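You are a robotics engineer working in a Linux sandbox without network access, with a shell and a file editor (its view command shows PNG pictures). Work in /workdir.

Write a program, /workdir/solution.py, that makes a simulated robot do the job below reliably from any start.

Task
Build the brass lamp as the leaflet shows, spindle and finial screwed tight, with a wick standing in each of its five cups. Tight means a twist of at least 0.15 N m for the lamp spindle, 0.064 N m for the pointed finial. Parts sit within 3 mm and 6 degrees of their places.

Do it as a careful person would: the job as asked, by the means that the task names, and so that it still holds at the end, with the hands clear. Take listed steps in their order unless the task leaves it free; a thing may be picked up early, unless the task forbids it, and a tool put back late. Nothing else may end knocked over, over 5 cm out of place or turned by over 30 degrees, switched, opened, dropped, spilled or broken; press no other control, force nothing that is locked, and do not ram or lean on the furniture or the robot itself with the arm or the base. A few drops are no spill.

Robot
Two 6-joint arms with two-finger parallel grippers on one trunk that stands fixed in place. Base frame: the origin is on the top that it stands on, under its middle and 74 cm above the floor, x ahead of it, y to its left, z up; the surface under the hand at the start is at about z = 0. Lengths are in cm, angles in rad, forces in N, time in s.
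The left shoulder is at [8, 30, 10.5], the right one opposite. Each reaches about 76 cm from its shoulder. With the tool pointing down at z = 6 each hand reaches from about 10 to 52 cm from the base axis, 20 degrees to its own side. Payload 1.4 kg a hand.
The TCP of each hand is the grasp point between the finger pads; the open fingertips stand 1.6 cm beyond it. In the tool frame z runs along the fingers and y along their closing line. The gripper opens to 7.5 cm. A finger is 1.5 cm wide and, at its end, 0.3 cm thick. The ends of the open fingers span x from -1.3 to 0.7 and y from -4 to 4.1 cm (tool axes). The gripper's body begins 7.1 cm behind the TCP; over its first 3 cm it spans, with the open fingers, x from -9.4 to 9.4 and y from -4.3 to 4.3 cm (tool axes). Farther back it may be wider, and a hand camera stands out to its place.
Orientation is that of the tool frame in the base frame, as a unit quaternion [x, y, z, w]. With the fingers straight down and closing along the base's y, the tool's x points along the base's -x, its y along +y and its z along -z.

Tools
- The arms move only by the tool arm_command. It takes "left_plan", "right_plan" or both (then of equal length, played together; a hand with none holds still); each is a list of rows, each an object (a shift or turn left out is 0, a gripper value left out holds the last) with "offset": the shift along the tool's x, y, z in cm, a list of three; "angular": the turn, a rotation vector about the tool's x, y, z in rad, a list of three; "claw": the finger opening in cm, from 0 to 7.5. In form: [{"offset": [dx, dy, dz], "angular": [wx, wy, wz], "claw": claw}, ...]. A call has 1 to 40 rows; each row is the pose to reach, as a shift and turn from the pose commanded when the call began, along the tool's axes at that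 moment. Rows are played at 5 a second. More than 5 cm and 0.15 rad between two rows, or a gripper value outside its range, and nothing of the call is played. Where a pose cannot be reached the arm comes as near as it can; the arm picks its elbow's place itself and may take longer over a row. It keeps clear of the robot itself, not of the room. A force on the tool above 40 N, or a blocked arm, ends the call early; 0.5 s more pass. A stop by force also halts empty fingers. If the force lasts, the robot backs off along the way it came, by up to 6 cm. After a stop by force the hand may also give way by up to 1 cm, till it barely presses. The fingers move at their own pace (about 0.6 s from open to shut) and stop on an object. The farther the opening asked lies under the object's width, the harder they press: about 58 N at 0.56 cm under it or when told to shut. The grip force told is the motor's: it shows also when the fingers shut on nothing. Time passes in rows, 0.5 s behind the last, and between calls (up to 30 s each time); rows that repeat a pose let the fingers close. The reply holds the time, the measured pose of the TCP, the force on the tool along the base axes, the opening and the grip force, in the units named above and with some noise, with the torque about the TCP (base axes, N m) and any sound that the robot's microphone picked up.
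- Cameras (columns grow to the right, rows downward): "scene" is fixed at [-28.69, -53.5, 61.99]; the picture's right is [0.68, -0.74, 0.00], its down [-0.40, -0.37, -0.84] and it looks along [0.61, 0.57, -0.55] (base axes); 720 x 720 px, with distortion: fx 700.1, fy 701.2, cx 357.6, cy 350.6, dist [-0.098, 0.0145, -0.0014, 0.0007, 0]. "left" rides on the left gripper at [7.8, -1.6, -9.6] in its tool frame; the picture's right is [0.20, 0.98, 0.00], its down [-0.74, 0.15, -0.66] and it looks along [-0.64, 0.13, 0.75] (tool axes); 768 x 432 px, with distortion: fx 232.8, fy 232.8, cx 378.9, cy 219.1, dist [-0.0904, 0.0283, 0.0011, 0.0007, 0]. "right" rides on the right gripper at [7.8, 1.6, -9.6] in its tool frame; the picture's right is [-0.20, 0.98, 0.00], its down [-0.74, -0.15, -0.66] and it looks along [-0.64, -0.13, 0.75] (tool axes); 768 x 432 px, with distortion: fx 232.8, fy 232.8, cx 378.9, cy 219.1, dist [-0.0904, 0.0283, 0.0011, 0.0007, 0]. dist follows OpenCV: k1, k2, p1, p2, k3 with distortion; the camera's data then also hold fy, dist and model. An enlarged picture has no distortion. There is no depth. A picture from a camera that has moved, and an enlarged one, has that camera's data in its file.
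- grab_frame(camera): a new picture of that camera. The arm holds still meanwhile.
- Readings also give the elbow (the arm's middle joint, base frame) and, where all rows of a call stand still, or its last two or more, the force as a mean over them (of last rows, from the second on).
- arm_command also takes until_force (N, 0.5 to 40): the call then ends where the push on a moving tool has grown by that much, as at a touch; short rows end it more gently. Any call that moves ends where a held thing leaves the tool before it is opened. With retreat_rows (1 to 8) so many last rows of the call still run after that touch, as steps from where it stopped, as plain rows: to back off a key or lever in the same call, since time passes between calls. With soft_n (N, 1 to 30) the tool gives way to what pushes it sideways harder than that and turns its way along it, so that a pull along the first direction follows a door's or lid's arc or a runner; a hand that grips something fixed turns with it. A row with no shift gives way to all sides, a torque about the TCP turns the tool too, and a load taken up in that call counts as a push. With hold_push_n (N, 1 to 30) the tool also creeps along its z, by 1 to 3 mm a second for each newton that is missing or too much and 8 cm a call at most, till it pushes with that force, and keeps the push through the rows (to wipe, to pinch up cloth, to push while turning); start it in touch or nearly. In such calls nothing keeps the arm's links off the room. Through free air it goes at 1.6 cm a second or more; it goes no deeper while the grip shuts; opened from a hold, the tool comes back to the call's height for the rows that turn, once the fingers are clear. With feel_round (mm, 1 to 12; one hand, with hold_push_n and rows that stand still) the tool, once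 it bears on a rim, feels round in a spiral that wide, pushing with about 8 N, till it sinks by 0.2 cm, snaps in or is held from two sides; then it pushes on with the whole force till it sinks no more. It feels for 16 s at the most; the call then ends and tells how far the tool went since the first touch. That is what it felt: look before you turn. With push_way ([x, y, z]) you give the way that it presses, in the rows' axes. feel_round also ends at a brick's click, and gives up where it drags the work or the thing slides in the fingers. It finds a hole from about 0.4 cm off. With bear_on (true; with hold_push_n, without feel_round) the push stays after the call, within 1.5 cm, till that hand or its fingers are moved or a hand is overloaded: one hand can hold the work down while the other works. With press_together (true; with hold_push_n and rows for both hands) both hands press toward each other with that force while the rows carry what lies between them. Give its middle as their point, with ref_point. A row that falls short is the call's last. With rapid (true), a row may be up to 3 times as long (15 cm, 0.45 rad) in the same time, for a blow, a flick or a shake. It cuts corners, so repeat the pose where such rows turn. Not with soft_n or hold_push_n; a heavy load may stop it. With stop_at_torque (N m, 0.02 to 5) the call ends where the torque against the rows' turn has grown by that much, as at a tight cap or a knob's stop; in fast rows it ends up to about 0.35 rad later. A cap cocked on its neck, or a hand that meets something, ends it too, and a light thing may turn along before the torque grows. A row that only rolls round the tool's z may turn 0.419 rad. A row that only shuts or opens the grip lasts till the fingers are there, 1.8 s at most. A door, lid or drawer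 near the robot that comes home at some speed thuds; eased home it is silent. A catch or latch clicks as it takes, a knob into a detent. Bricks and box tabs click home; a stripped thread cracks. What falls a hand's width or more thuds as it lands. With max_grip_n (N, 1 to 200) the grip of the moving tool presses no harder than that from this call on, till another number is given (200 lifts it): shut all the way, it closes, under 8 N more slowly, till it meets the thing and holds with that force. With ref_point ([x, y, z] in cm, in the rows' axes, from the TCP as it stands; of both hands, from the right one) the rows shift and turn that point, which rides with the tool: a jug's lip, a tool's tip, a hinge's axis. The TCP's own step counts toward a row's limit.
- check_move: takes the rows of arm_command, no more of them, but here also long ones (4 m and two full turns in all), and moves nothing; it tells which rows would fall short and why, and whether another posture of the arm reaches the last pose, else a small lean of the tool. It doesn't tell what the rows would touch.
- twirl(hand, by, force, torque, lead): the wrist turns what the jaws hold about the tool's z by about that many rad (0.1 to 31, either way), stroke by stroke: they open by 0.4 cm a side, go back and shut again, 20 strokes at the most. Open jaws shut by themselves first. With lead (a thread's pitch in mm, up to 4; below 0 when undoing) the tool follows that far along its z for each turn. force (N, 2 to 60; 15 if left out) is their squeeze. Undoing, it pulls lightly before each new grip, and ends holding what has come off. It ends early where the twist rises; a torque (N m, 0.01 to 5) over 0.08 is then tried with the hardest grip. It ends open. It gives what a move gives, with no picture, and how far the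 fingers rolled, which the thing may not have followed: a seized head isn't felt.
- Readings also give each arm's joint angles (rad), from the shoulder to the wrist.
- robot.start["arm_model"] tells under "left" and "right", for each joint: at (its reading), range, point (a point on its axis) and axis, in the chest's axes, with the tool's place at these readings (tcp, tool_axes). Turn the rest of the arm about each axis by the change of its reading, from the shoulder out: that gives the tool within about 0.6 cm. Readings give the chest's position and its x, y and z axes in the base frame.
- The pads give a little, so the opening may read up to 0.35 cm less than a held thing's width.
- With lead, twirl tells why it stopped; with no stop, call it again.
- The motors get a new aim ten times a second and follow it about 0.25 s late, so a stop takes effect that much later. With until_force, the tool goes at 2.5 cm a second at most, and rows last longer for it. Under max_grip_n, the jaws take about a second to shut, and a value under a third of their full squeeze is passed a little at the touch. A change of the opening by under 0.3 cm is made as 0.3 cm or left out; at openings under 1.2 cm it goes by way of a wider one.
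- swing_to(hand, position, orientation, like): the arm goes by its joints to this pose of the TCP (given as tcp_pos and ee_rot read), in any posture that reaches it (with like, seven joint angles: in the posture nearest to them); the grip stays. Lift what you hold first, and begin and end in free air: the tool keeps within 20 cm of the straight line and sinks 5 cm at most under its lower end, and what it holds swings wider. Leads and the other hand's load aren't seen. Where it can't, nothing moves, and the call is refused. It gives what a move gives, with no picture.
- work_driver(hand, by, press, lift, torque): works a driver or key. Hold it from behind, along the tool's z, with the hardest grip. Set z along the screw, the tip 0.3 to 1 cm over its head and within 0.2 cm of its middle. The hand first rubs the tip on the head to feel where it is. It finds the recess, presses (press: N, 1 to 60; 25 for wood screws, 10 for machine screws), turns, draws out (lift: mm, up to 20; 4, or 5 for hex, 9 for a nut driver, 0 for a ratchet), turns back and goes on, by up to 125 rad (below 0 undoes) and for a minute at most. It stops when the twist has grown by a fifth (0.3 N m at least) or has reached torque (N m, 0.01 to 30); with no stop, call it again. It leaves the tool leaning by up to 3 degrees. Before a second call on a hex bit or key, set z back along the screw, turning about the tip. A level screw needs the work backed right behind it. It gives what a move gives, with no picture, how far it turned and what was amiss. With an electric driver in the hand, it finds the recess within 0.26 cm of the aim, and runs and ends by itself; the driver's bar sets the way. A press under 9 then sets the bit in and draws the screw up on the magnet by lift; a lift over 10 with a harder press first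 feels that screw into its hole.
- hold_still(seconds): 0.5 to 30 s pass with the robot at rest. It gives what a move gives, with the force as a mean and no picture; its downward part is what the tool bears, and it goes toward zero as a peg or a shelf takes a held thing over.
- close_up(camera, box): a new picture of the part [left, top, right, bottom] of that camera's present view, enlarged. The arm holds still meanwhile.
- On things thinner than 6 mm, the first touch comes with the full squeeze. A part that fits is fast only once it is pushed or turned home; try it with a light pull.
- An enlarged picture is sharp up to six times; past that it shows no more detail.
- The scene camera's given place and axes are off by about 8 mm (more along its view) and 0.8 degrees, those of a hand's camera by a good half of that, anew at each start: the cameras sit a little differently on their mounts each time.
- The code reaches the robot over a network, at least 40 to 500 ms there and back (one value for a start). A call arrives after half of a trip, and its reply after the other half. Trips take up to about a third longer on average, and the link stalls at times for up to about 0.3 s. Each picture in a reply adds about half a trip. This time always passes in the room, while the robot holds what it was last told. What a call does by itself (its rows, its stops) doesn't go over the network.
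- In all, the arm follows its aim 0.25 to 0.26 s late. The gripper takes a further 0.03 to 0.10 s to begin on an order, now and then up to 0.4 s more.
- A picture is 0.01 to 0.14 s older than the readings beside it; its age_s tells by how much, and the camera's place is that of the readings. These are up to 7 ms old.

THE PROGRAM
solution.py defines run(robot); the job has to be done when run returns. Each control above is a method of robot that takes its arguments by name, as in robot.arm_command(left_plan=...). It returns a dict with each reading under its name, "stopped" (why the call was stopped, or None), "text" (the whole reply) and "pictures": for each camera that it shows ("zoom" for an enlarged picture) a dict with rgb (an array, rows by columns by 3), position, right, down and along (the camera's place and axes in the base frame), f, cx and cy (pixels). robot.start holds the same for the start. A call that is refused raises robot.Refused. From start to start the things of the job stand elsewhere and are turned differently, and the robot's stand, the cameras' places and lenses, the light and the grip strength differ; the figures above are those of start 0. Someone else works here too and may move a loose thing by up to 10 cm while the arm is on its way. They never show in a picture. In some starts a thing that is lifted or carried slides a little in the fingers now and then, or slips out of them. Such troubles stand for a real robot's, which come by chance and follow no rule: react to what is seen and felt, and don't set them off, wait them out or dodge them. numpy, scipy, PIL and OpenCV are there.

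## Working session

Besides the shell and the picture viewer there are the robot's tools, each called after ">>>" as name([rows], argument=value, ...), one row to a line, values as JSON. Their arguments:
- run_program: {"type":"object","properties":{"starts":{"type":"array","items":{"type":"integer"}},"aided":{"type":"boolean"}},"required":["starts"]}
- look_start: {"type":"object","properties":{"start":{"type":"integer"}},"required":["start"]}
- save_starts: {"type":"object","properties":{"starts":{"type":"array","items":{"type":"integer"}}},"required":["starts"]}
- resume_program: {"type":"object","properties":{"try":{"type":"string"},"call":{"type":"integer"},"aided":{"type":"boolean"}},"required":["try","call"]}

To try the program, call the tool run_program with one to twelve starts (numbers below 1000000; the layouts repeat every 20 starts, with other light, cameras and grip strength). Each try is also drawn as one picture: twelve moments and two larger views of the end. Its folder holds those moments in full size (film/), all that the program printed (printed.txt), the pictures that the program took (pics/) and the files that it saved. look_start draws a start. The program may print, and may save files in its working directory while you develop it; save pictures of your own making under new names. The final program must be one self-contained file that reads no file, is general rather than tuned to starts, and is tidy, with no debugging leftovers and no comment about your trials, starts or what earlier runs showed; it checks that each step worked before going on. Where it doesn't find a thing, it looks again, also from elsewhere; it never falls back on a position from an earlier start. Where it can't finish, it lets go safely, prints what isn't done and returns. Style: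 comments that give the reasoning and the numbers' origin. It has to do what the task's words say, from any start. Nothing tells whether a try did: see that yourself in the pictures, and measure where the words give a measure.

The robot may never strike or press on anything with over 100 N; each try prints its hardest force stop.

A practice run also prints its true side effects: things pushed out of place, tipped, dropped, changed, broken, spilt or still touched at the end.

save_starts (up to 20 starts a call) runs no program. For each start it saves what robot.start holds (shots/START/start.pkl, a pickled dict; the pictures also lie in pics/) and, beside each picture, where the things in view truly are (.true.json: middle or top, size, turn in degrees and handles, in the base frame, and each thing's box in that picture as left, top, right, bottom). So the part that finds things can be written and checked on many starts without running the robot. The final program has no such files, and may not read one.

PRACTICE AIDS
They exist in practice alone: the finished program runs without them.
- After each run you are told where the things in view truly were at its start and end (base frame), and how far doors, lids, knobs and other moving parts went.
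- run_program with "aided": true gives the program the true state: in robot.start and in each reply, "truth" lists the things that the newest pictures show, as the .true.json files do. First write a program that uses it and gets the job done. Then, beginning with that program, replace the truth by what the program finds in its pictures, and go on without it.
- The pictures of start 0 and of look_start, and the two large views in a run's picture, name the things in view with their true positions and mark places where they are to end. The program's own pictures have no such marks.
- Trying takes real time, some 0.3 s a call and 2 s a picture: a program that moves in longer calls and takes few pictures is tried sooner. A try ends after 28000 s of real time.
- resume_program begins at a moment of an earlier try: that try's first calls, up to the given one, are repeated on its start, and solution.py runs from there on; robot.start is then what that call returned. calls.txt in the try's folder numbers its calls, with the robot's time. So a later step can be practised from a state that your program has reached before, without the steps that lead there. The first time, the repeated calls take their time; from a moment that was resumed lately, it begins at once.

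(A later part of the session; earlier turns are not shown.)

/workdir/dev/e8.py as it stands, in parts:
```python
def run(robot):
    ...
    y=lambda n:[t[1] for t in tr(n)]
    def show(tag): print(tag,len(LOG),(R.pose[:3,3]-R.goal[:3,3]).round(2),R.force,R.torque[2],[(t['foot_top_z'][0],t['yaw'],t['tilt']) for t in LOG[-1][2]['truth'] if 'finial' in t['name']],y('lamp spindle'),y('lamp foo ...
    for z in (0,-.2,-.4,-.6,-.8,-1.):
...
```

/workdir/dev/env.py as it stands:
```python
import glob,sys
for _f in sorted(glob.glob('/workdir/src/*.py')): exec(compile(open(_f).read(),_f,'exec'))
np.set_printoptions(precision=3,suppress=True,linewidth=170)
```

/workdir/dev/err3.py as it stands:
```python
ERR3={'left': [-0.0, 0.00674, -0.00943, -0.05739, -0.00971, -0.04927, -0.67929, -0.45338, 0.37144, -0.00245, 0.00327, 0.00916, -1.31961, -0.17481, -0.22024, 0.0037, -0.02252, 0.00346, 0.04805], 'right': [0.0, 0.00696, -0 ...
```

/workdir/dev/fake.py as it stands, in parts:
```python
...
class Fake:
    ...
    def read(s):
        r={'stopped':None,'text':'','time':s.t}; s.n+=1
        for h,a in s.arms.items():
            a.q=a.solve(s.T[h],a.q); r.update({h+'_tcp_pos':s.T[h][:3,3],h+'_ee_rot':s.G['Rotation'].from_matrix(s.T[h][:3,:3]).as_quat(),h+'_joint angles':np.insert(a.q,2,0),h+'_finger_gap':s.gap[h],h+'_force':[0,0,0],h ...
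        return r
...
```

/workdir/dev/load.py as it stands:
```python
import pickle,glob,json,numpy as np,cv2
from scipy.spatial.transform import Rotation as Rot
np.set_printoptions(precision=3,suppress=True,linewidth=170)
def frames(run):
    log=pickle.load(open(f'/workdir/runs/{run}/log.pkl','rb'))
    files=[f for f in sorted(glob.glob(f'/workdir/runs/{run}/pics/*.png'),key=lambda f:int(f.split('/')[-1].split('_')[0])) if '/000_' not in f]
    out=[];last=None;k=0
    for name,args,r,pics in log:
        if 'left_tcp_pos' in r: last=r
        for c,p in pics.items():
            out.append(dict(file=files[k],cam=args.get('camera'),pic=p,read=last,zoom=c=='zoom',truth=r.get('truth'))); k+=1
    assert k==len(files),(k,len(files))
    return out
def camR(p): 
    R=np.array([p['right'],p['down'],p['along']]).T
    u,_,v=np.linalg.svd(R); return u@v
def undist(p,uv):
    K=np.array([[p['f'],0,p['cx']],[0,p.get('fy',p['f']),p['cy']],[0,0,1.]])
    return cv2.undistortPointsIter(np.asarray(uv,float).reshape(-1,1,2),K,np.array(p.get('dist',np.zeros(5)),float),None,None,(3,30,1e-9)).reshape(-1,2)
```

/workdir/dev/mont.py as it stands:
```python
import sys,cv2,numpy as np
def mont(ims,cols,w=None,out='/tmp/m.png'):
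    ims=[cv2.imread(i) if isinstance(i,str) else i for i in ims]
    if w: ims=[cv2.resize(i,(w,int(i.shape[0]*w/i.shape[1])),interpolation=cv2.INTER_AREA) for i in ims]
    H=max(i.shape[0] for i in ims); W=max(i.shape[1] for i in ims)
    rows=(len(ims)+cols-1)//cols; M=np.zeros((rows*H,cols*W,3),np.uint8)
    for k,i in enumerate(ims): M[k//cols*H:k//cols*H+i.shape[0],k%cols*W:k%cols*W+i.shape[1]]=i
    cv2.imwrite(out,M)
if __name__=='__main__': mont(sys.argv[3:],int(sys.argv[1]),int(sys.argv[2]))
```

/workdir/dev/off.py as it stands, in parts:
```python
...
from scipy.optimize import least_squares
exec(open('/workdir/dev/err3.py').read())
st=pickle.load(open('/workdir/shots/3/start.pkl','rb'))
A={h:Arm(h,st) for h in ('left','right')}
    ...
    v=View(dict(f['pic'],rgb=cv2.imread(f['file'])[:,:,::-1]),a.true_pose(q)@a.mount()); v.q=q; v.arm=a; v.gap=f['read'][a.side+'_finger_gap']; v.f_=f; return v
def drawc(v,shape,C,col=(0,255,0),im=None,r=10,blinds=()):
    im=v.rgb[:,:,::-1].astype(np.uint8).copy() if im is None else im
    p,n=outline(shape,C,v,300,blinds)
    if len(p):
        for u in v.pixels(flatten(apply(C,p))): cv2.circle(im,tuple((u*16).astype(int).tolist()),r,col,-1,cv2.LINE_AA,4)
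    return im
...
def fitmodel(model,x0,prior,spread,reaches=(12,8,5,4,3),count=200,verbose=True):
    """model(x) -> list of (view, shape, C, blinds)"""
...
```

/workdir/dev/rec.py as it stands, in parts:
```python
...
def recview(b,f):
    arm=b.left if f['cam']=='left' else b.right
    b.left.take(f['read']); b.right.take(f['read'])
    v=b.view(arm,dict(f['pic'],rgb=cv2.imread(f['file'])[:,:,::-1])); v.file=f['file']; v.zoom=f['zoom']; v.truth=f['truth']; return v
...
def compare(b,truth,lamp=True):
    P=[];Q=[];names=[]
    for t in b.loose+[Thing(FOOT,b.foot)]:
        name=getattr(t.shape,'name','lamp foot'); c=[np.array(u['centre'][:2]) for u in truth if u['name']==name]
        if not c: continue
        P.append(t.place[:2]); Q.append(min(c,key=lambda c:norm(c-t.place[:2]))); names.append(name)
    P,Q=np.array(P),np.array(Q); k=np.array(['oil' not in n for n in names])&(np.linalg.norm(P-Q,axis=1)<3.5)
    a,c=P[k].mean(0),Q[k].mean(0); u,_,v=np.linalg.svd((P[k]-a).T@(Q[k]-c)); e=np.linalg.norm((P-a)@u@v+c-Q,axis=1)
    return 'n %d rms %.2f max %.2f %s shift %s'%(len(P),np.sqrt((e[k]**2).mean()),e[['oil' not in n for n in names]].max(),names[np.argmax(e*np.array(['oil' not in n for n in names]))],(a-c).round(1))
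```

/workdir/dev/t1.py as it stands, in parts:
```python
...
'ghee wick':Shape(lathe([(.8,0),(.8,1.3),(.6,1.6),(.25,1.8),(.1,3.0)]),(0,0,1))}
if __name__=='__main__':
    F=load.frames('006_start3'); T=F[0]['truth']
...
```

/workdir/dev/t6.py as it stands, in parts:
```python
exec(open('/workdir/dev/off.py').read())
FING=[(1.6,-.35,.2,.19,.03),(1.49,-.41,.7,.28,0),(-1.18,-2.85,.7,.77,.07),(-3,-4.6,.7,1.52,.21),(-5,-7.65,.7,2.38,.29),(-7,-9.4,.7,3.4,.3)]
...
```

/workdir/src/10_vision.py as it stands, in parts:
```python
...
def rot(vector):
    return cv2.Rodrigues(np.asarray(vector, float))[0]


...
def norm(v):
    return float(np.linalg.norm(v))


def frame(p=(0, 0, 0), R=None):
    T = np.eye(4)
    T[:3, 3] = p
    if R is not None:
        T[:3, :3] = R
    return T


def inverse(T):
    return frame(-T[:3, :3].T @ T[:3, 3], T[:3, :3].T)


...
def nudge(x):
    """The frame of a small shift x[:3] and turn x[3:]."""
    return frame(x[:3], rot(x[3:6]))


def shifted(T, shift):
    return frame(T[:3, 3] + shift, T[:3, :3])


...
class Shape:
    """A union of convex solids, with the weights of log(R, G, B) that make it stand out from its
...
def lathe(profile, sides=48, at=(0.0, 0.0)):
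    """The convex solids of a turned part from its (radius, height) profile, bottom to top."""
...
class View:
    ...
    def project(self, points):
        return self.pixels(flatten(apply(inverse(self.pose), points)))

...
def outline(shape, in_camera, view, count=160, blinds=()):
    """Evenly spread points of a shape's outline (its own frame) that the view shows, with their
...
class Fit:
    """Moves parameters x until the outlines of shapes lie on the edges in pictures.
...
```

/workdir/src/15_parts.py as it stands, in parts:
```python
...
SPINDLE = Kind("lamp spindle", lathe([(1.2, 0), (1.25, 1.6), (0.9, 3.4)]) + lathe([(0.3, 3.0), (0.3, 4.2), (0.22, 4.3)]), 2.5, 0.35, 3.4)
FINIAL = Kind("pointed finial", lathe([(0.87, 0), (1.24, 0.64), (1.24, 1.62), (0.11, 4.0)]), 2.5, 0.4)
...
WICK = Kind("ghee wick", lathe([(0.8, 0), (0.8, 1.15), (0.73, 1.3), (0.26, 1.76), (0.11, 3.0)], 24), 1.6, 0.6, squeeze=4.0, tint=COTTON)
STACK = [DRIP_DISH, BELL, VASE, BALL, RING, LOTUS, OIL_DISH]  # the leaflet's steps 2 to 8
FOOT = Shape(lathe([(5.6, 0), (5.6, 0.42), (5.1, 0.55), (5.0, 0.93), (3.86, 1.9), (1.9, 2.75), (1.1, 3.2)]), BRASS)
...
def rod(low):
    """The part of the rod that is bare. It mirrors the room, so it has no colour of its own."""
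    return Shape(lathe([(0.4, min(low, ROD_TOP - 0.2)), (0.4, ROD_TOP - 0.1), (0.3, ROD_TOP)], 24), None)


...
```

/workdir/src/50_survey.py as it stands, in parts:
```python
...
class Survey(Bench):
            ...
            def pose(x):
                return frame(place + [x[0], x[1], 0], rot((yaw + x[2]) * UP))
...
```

View /tmp/m.png

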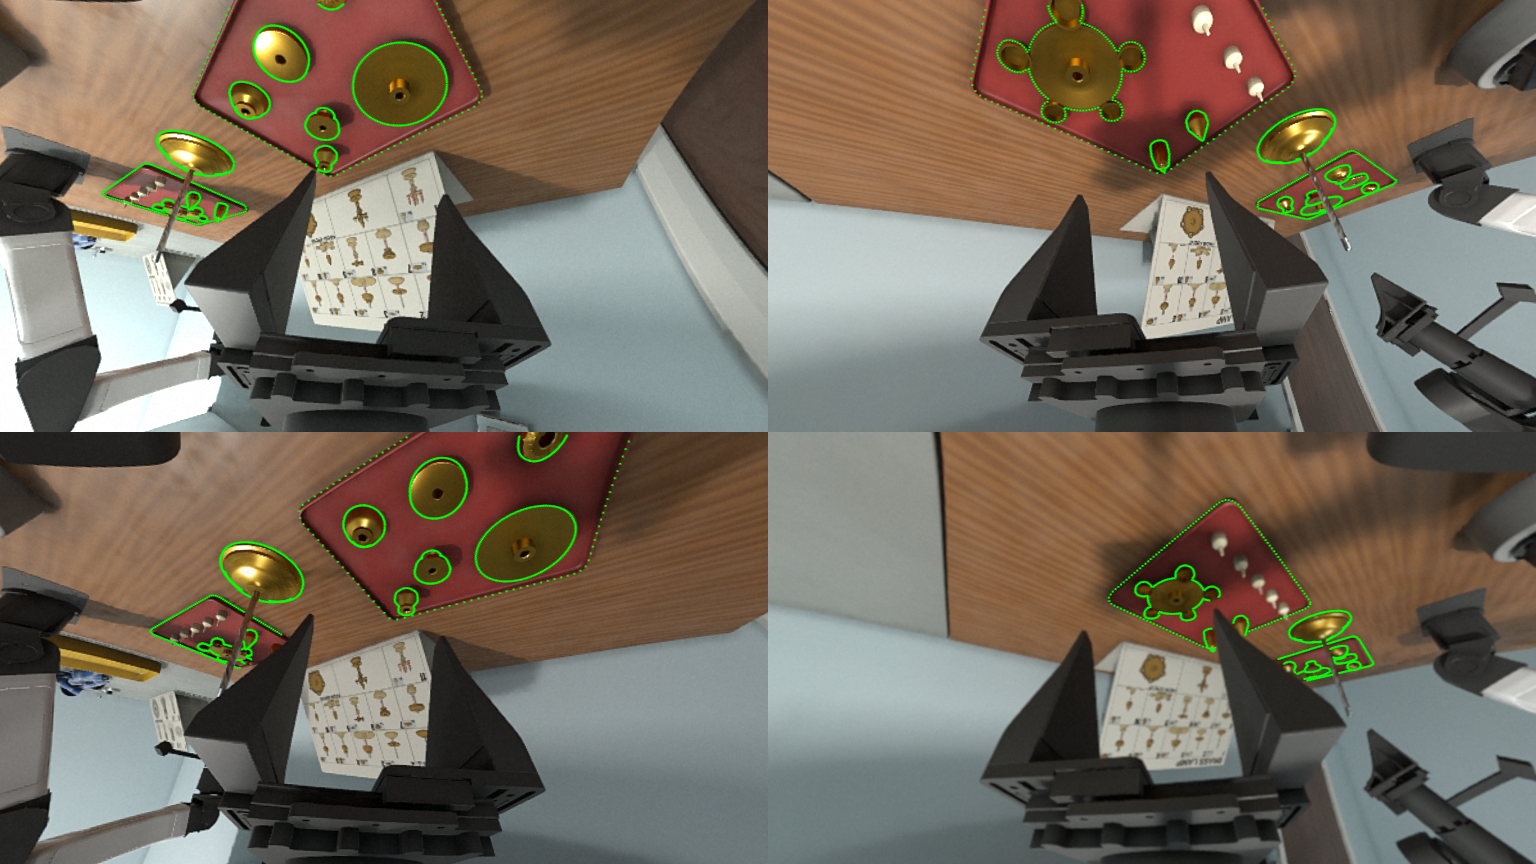

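View /tmp/m2.png

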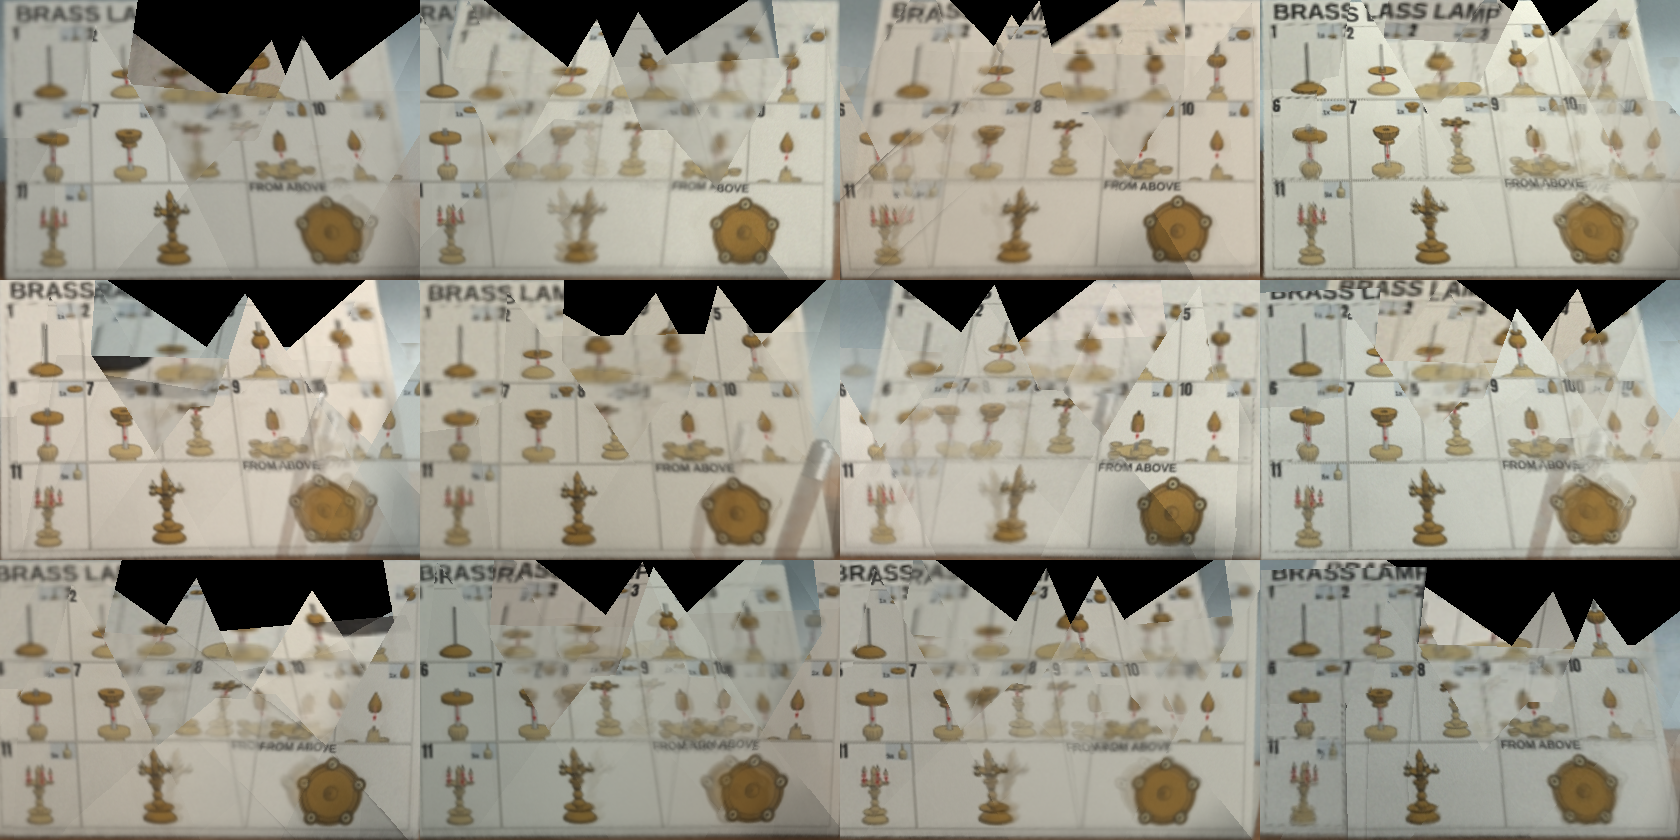

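```bash
cd /workdir; cat > dev/t8.py <<'E'
exec(open('/workdir/dev/rec.py').read())
exec(open('/workdir/dev/err3.py').read())
from scipy.optimize import least_squares
src=open('/workdir/dev/off.py').read(); exec(src[src.index('def drawc'):])
KINDS={k.name:k for k in STACK+[SPINDLE,FINIAL,WICK]}; KINDS['lamp foot']=FOOT
class R3: start=pickle.load(open('/workdir/shots/3/start.pkl','rb'))
b=Survey(R3); b.left.errors=np.array(ERR3['left']); b.right.errors=np.array(ERR3['right'])
def tpose(t): return frame(np.r_[t['centre'][:2],t['foot_top_z'][0]],rot([0,0,np.radians(t['yaw']+90.6)]))
def gather(n,runs=('006','009','010','011','012')):
    obs=[]
    for run in runs:
        for f in load.frames(run+'_start3'):
            if not f['zoom'] or not f['truth'] or f['cam']=='scene': continue
            ts=[t for t in f['truth'] if t['name']==n and t['tilt']<4]
            if not ts: continue
            v=recview(b,f); t=min(ts,key=lambda t:norm(v.project(np.array(t['centre']))-v.size/2)); T=tpose(t)
            v.blinds+=[(KINDS[u['name']],inverse(v.pose)@tpose(u)) for u in f['truth'] if u['name'] in KINDS and u is not t]
            v.blinds+=[(rod(3),inverse(v.pose)@frame([33.3,1.9,0]))] if 'foot' in n else []
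            C=inverse(v.pose)@T; k=KINDS[n]; p,_=outline(k,C,v,100); px=k.bound*v.f[0]/norm(C[:3,3])
            if len(p)>40 and px>45 and (T[2,3]<1 or T[2,3]>15.3): obs.append((v,T,t,np.degrees(np.arcsin((v.pose[2,3]-T[2,3]-k.height/2)/norm(C[:3,3]))),px,len(p)))
    return obs
if __name__=='__main__':
    ims=[]
    for n in sys.argv[1:]:
        obs=sorted(gather(n),key=lambda o:o[3]); print(n,obs[0][2]['size'],[(o[0].file[14:17]+'/'+o[0].file.split('/')[-1][:3],round(o[3]),round(o[4])) for o in obs])
        for o in (obs[0],obs[len(obs)//2]):
            v,T=o[:2]; F=Fit([(v,KINDS[n])],lambda x:[inverse(v.pose)@shifted(T,x[:3])@nudge(np.r_[0,0,0,x[3:]])],np.zeros(6),[.3]*3+[.02]*3,(20,14,10,7,5))
            im=drawc(v,KINDS[n],inverse(v.pose)@shifted(T,F.x[:3])@nudge(np.r_[0,0,0,F.x[3:]]),r=10); c=v.project(T[:3,3]+KINDS[n].middle); h=int(o[4]*1.1)
            ims.append(cv2.resize(cv2.getRectSubPix(im,(2*h,int(1.5*h)),tuple(c.tolist())),(640,480),interpolation=cv2.INTER_CUBIC)[::-1,::-1])
    mont(ims,3)
E
python3 dev/t8.py 'fluted ball' 'lamp spindle' 'five-cup oil dish' 'lotus piece' 'lamp foot' 'pointed finial'
```

```text
fluted ball [3.2, 3.2, 2.0] [('009/151', 8, 81), ('009/150', 17, 112), ('009/137', 22, 155), ('006/053', 29, 126), ('009/135', 35, 131), ('006/047', 51, 114)]
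lamp spindle [2.5, 2.5, 4.3] [('010/290', -4, 134), ('010/292', -4, 88), ('010/304', 0, 91), ('010/367', 1, 90), ('012/513', 2, 97), ('012/523', 2, 94), ('010/368', 6, 112), ('009/065', 8, 64), ('010/291', 8, 122), ('010/280', 13, 161), ('009/279', 13, 160), ('012/512', 21, 107), ('009/277', 25, 151), ('010/278', 26, 149), ('006/122', 35, 180), ('006/127', 35, 190), ('006/118', 51, 162)]
five-cup oil dish [12.6, 12.1, 1.4] [('009/259', 2, 211), ('009/271', 9, 205), ('010/292', 9, 252), ('010/304', 9, 257), ('010/308', 9, 256), ('010/367', 9, 255), ('010/368', 20, 302), ('009/246', 25, 309), ('009/258', 25, 330), ('010/291', 26, 299), ('006/113', 32, 218), ('006/108', 33, 213), ('009/244', 36, 244), ('006/103', 54, 213)]
lotus piece [4.2, 4.2, 2.2] [('006/014', 23, 70), ('009/207', 26, 191), ('006/077', 31, 185), ('006/073', 32, 180), ('009/205', 36, 166), ('006/068', 51, 165)]
lamp foot [11.2, 11.2, 18.4] [('006/096', 18, 234)]
pointed finial [2.5, 2.5, 4.0] [('012/513', -11, 86), ('012/523', -8, 84), ('012/644', 1, 103), ('012/512', 2, 112), ('012/501', 7, 156), ('012/498', 19, 146), ('006/136', 34, 163), ('006/141', 35, 173), ('006/132', 51, 145)]
```

View /tmp/m.png

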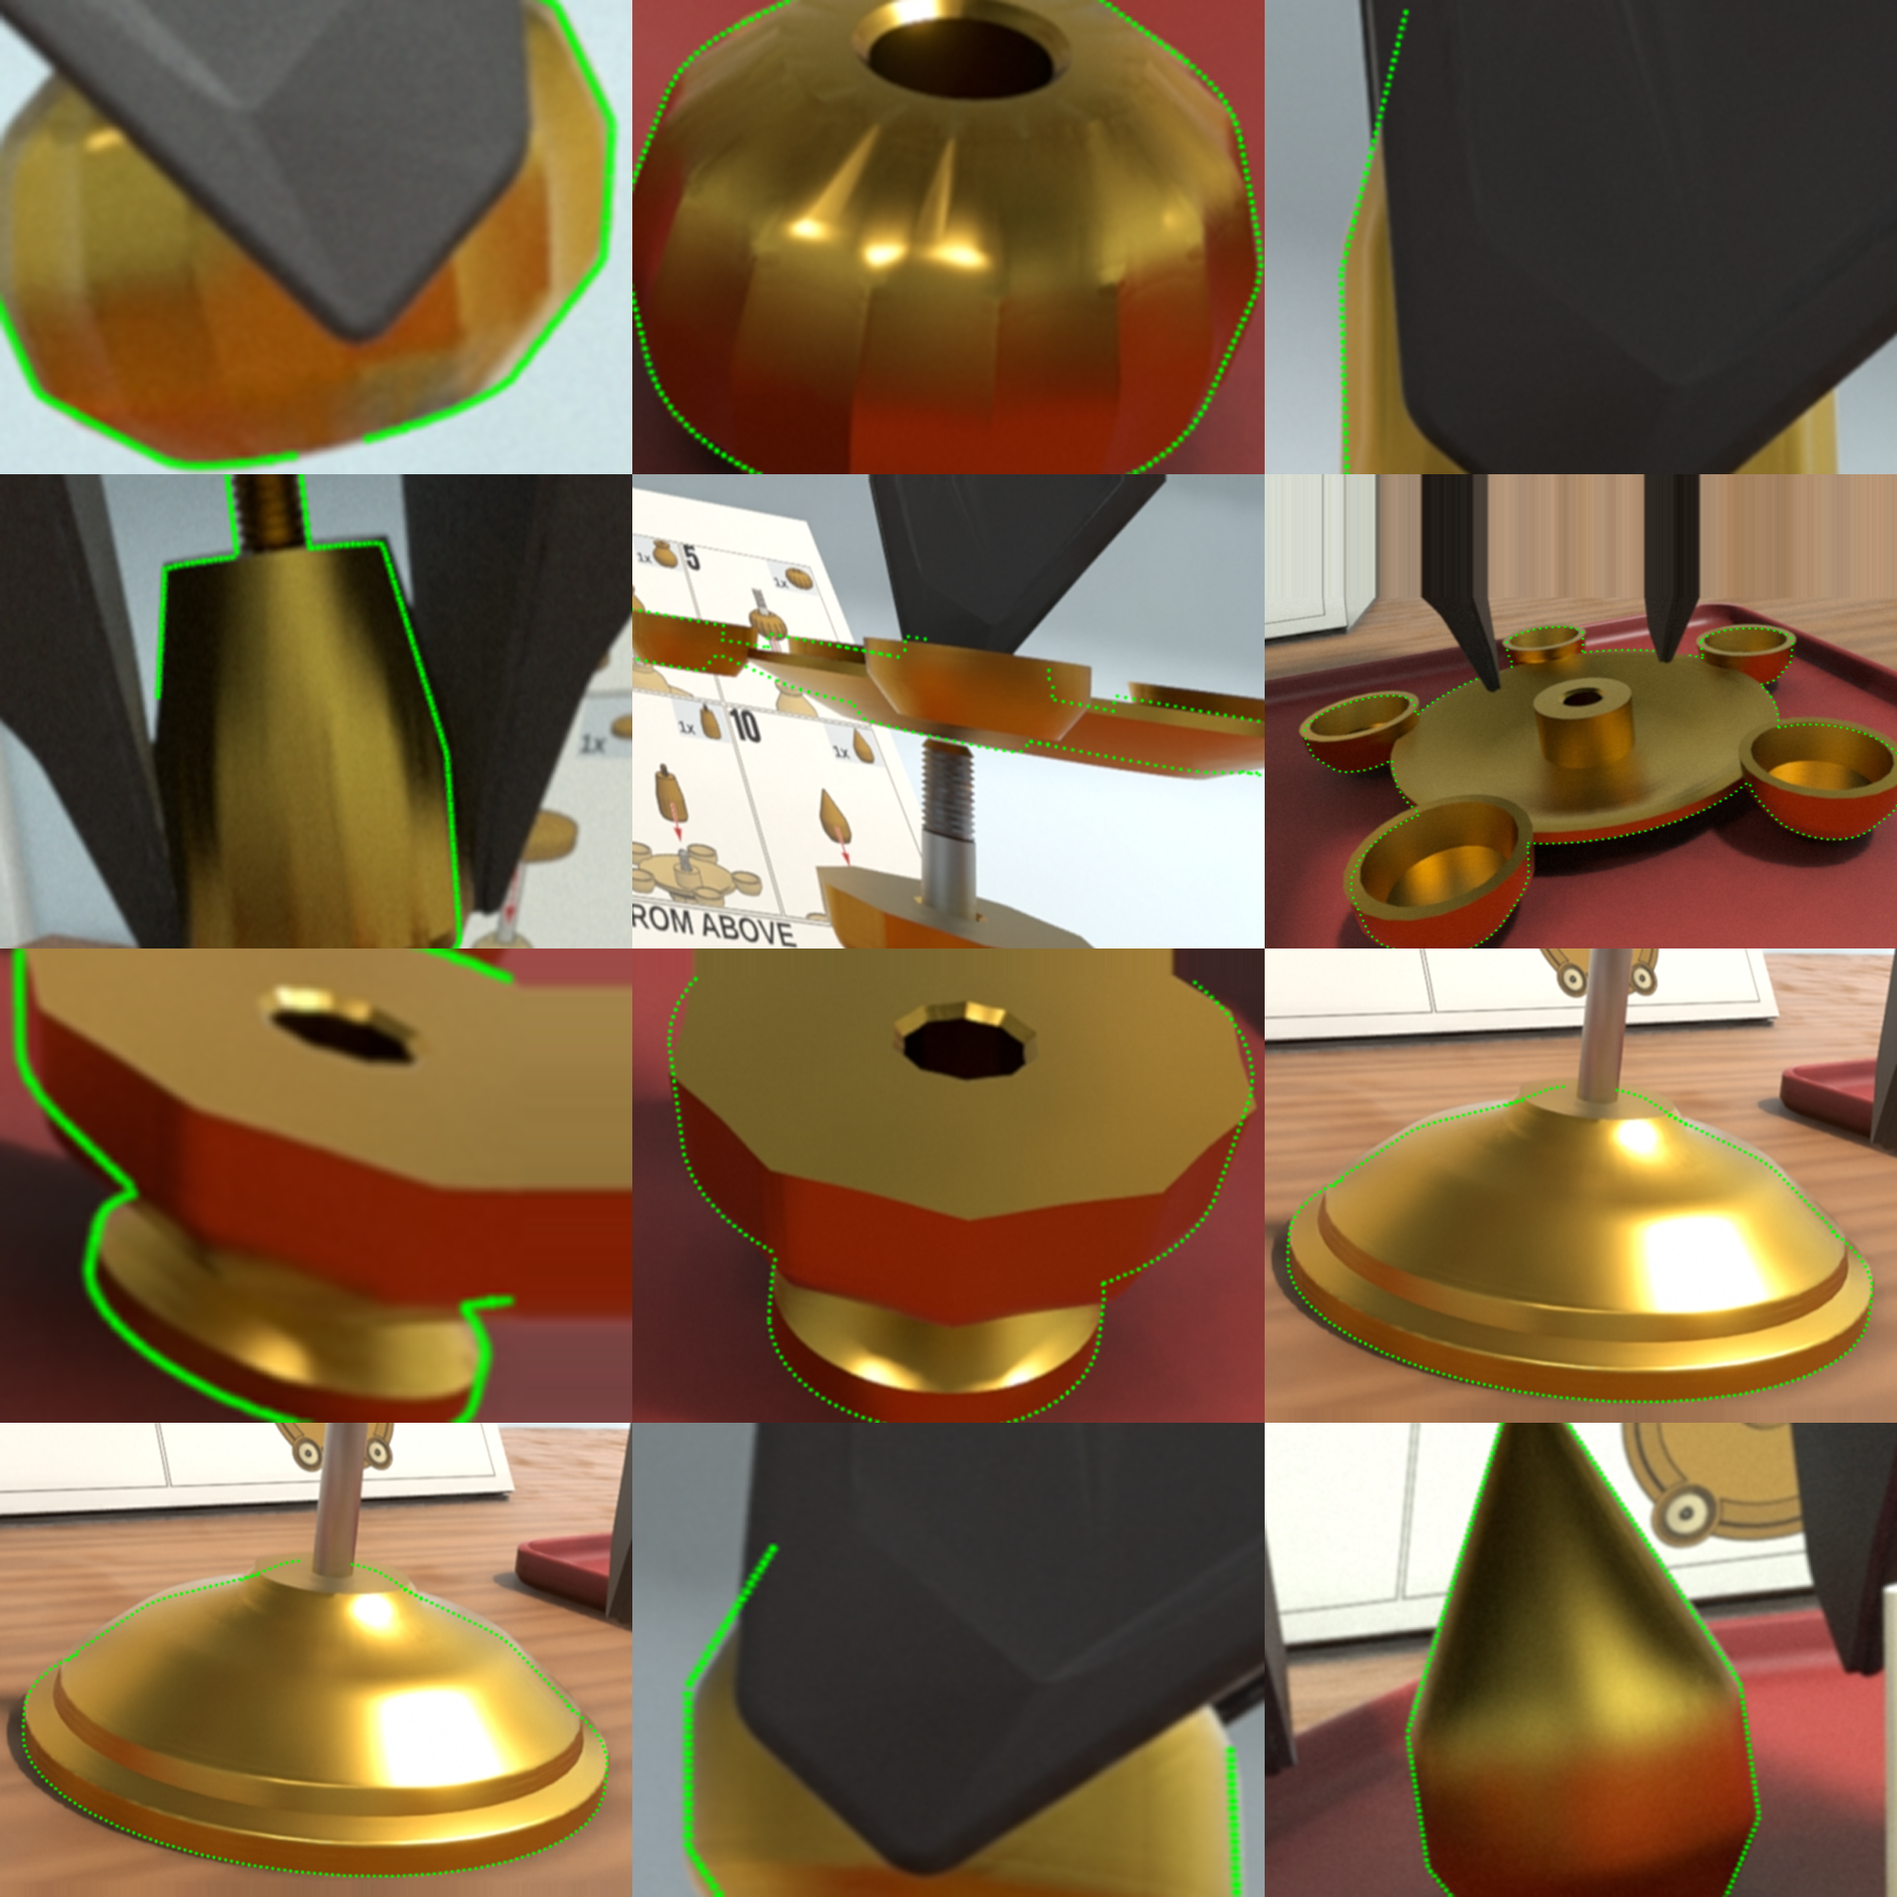

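```bash
cd /workdir; cat > dev/t9.py <<'E'
__name__='x'
exec(open('/workdir/dev/t8.py').read())
e=1e-4
PR={'drip dish':[[(1.05,0,e,e),(3.5,.2,e,.1),(4.97,.5,.02,.1),(4.97,.8,.02,.1)],[(1.05,0,e,e),(1.05,1.6,.03,e)]],
'fluted ball':[[(0.9,0,.2,e),(1.42,0.35,.1,.1),(1.58,.8,.03,.1),(1.58,1.2,.03,.1),(1.42,1.65,.1,.1),(0.9,2.0,.2,e)]],
'lotus piece':[[(1.2,0,.1,e),(1.2,0.3,.1,.1),(0.85,0.65,.1,.1),(1.92,1.5,.2,.2),(2.05,2.2,.05,e)]],
'lamp spindle':[[(1.1,0,.1,e),(1.23,.2,.03,.1),(1.23,1.7,.03,.3),(.9,3.4,.1,e)],[(.3,3,.03,e),(.3,4.2,.03,.05),(.22,4.3,.05,e)]],
'pointed finial':[[(.87,0,.2,e),(1.25,.64,.02,.3),(1.25,1.6,.02,.3),(.1,4.0,.05,e)]],
'ghee wick':[[(.8,0,.03,e),(.8,1.15,.03,.2),(.73,1.3,.1,.2),(.26,1.76,.05,.2),(.11,3.0,.05,e)]],
'five-cup oil dish':[[(1.05,0,.3,e),(3.0,.25,e,.2),(4.3,.65,.1,.2),(4.3,.95,.1,.2)],[(1.05,0,e,e),(1.05,1.4,.03,e)],[(.9,0.4,.2,.2),(1.23,.85,.1,.2),(1.25,1.3,.1,.2)]]}
ims=[]
for n in (sys.argv[1:] or PR):
    obs=sorted(gather(n),key=lambda o:o[3]); obs=[obs[k] for k in np.unique(np.linspace(0,len(obs)-1,9).round().astype(int))]
    pr=np.array(sum(PR[n],[])); m=len(pr)*2; cuts=np.cumsum([len(p) for p in PR[n]])[:-1]
    def shape(x):
        ps=np.split(x[:m].reshape(-1,2),cuts); ps=[[tuple(q) for q in p] for p in ps]
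        if 'oil' in n: sol=lathe(ps[0],32)+lathe(ps[1],16)+sum([lathe(ps[2],16,((5.38+x[m])*np.cos(a),(5.38+x[m])*np.sin(a))) for a in np.radians(np.arange(5)*72)],[])
        else: sol=sum([lathe(p,32) for p in ps],[])
        return Shape(sol,KINDS[n].tint)
    def P(T,y): return shifted(T,y[:3])@frame(R=rot(y[3:6]))
    for o in obs: o[0].blinds=[bl for bl in o[0].blinds if bl[0] is not KINDS[n] or 'wick' in n]
    x=np.r_[pr[:,:2].ravel(),0.]
    Y=[np.zeros(6) for o in obs]; SP=[np.r_[[.5 if 'oil' in n else .15]*2,.1,[.002 if o[1][2,3]<1 else .03]*2,.05] for o in obs]
    s=shape(x)
    Y=[Fit([(o[0],s)],lambda y:[inverse(o[0].pose)@P(o[1],y)],np.zeros(6),sp,(30,20,14,10,7,5)).x for o,sp in zip(obs,SP)]
    prior=np.r_[x,np.zeros(6*len(obs))]; spread=np.r_[pr[:,2:].ravel(),.1,np.ravel(SP)]
    cache={}
    def model(x):
        key=x[:m+1].tobytes()
        if key not in cache: cache[key]=shape(x)
        return [(o[0],cache[key],inverse(o[0].pose)@P(o[1],x[m+1+6*k:m+7+6*k]),()) for k,o in enumerate(obs)]
    x=fitmodel(model,np.r_[x,np.ravel(Y)],prior,spread,(14,10,7,5,4),verbose=False)
    print(n,[tuple(q) for q in x[:m].reshape(-1,2).round(2).tolist()],x[m].round(2),'shift',x[m+1:].reshape(-1,6)[:,2].round(2),flush=True)
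    M=model(x)
    if 'oil' in n or 'wick' in n: ims+=[drawc(*M[k][:3],r=14)[::-1,::-1] for k in ((0,2,len(M)-2) if 'oil' in n else (0,))]
if ims: mont(ims,2)
E
(python3 dev/t9.py 'five-cup oil dish' 'ghee wick' & python3 dev/t9.py 'fluted ball' 'lamp spindle' 'lotus piece' 'pointed finial' 'drip dish'; wait)
```

```text
fluted ball [(0.49, 0.0), (1.37, 0.42), (1.53, 0.75), (1.59, 1.13), (1.47, 1.6), (1.02, 2.0)] -0.0 shift [ 0.1   0.1  -0.04 -0.04 -0.12 -0.3 ]
lamp spindle [(1.09, -0.0), (1.24, 0.29), (1.24, 1.74), (0.89, 3.4), (0.26, 3.0), (0.24, 4.19), (0.2, 4.3)] -0.0 shift [ 0.06  0.12  0.01  0.04  0.06 -0.08  0.1   0.11  0.18]
lotus piece [(1.19, -0.0), (1.21, 0.31), (0.99, 0.47), (1.9, 1.47), (2.04, 2.2)] 0.0 shift [ 0.07  0.08  0.09  0.07  0.04 -0.05]
five-cup oil dish [(1.96, 0.0), (3.0, 0.25), (4.36, 0.88), (4.38, 1.08), (1.05, -0.0), (0.98, 1.4), (0.93, 0.47), (1.23, 0.9), (1.36, 1.5)] 0.02 shift [ 0.27 -0.15 -0.25 -0.26 -0.2   0.15 -0.34 -0.33 -0.6 ]
pointed finial [(0.91, 0.0), (1.24, 0.6), (1.24, 1.59), (0.09, 4.0)] 0.0 shift [0.08 0.11 0.04 0.05 0.06 0.08 0.06 0.07 0.01]
ghee wick [(0.83, 0.0), (0.83, 1.14), (0.76, 1.3), (0.26, 1.76), (0.11, 3.0)] -0.0 shift [-0.23 -0.24 -0.65]
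drip dish [(1.05, 0.0), (3.5, 0.32), (4.97, 0.63), (5.0, 0.87), (1.05, -0.0), (1.06, 1.6)] -0.0 shift [0.24 0.19 0.03 0.07 0.03 0.02 0.  ]
```

View /tmp/m.png

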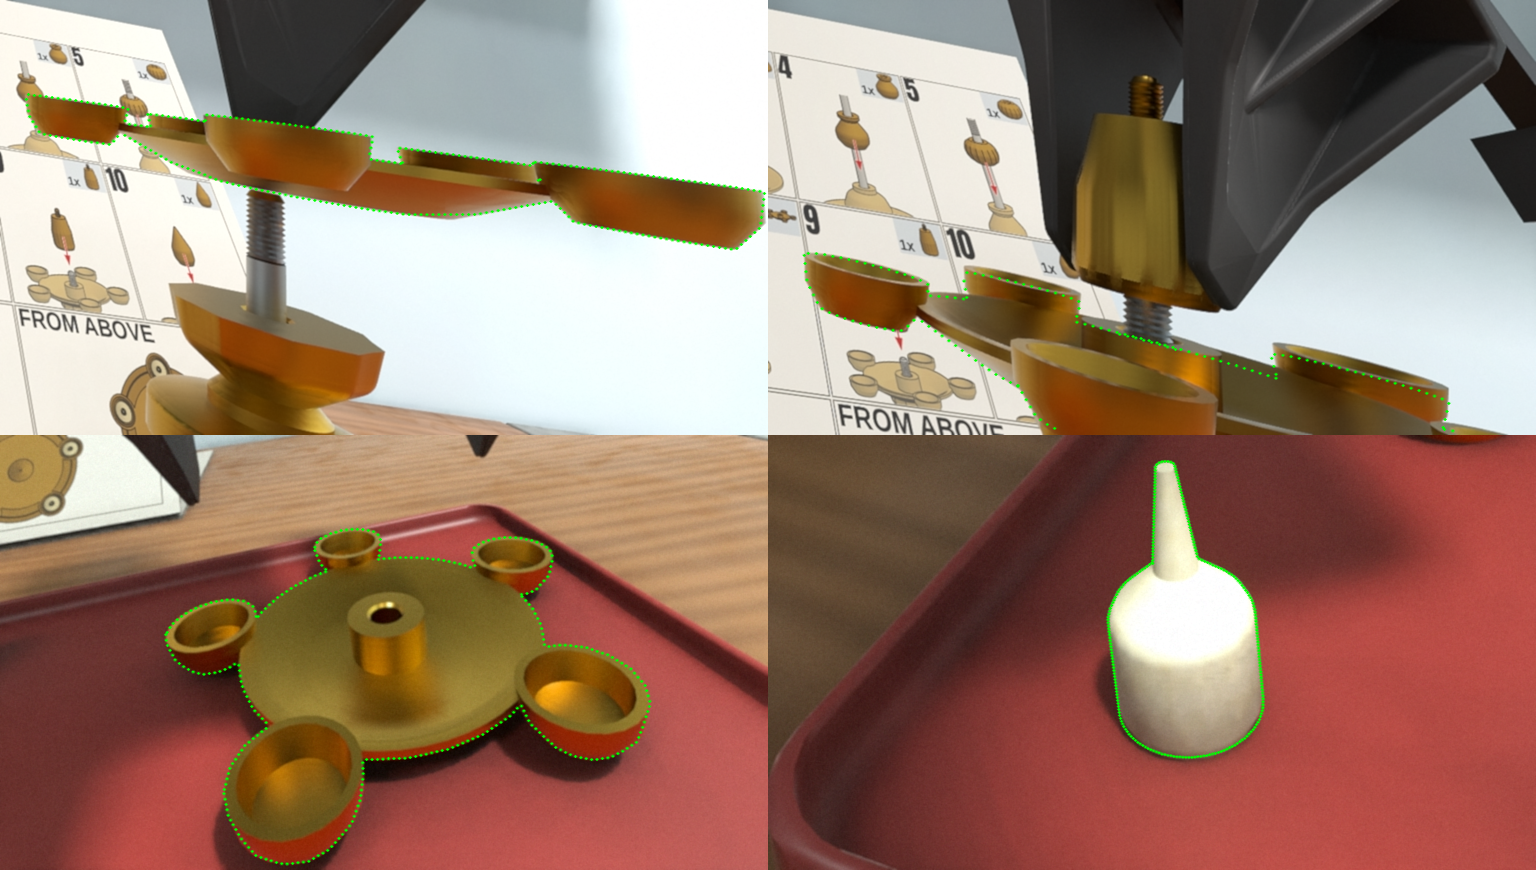

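```bash
cd /workdir; python3 - <<'E'
s=open('dev/t9.py').read()
s=s.replace("[[(1.05,0,.3,e),(3.0,.25,e,.2),(4.3,.65,.1,.2),(4.3,.95,.1,.2)],[(1.05,0,e,e),(1.05,1.4,.03,e)],[(.9,0.4,.2,.2),(1.23,.85,.1,.2),(1.25,1.3,.1,.2)]]","[[(1.5,0,.5,e),(3.0,.25,e,.2),(4.2,.8,.1,.2),(4.2,1.0,.1,.2)],[(1.05,0,e,e),(1.05,1.4,.01,e)],[(.9,0.4,.2,.2),(1.23,.85,.1,.2),(1.3,1.35,.1,.05)]]")
s=s.replace("((5.38+x[m])*np.cos(a),(5.38+x[m])*np.sin(a))","((6.55-x[m-2])*np.cos(a),(6.55-x[m-2])*np.sin(a))")
s=s.replace("obs=[obs[k] for k in np.unique(np.linspace(0,len(obs)-1,9).round().astype(int))]","obs=[o for o in obs if o[0].file.split('/')[-1][:3] not in('292','304','308','367')]")
s=s.replace("for k in ((0,2,len(M)-2) if","for k in ((0,1,2,len(M)-3) if").replace("(30,20,14,10,7,5)","(40,30,30,20,14,10,7,5)").replace("*2,.1,[.002","*2,.2,[.002")
open('dev/t9.py','w').write(s)
E
python3 dev/t9.py 'five-cup oil dish'
```

```text
five-cup oil dish [(2.49, 0.0), (3.0, 0.25), (4.22, 0.79), (4.24, 1.0), (1.05, 0.0), (1.05, 1.4), (0.9, 0.4), (1.2, 0.82), (1.32, 1.4)] -0.0 shift [ 0.35  0.01  0.03  0.03  0.4   0.07  0.    0.03  0.01 -0.03]
```

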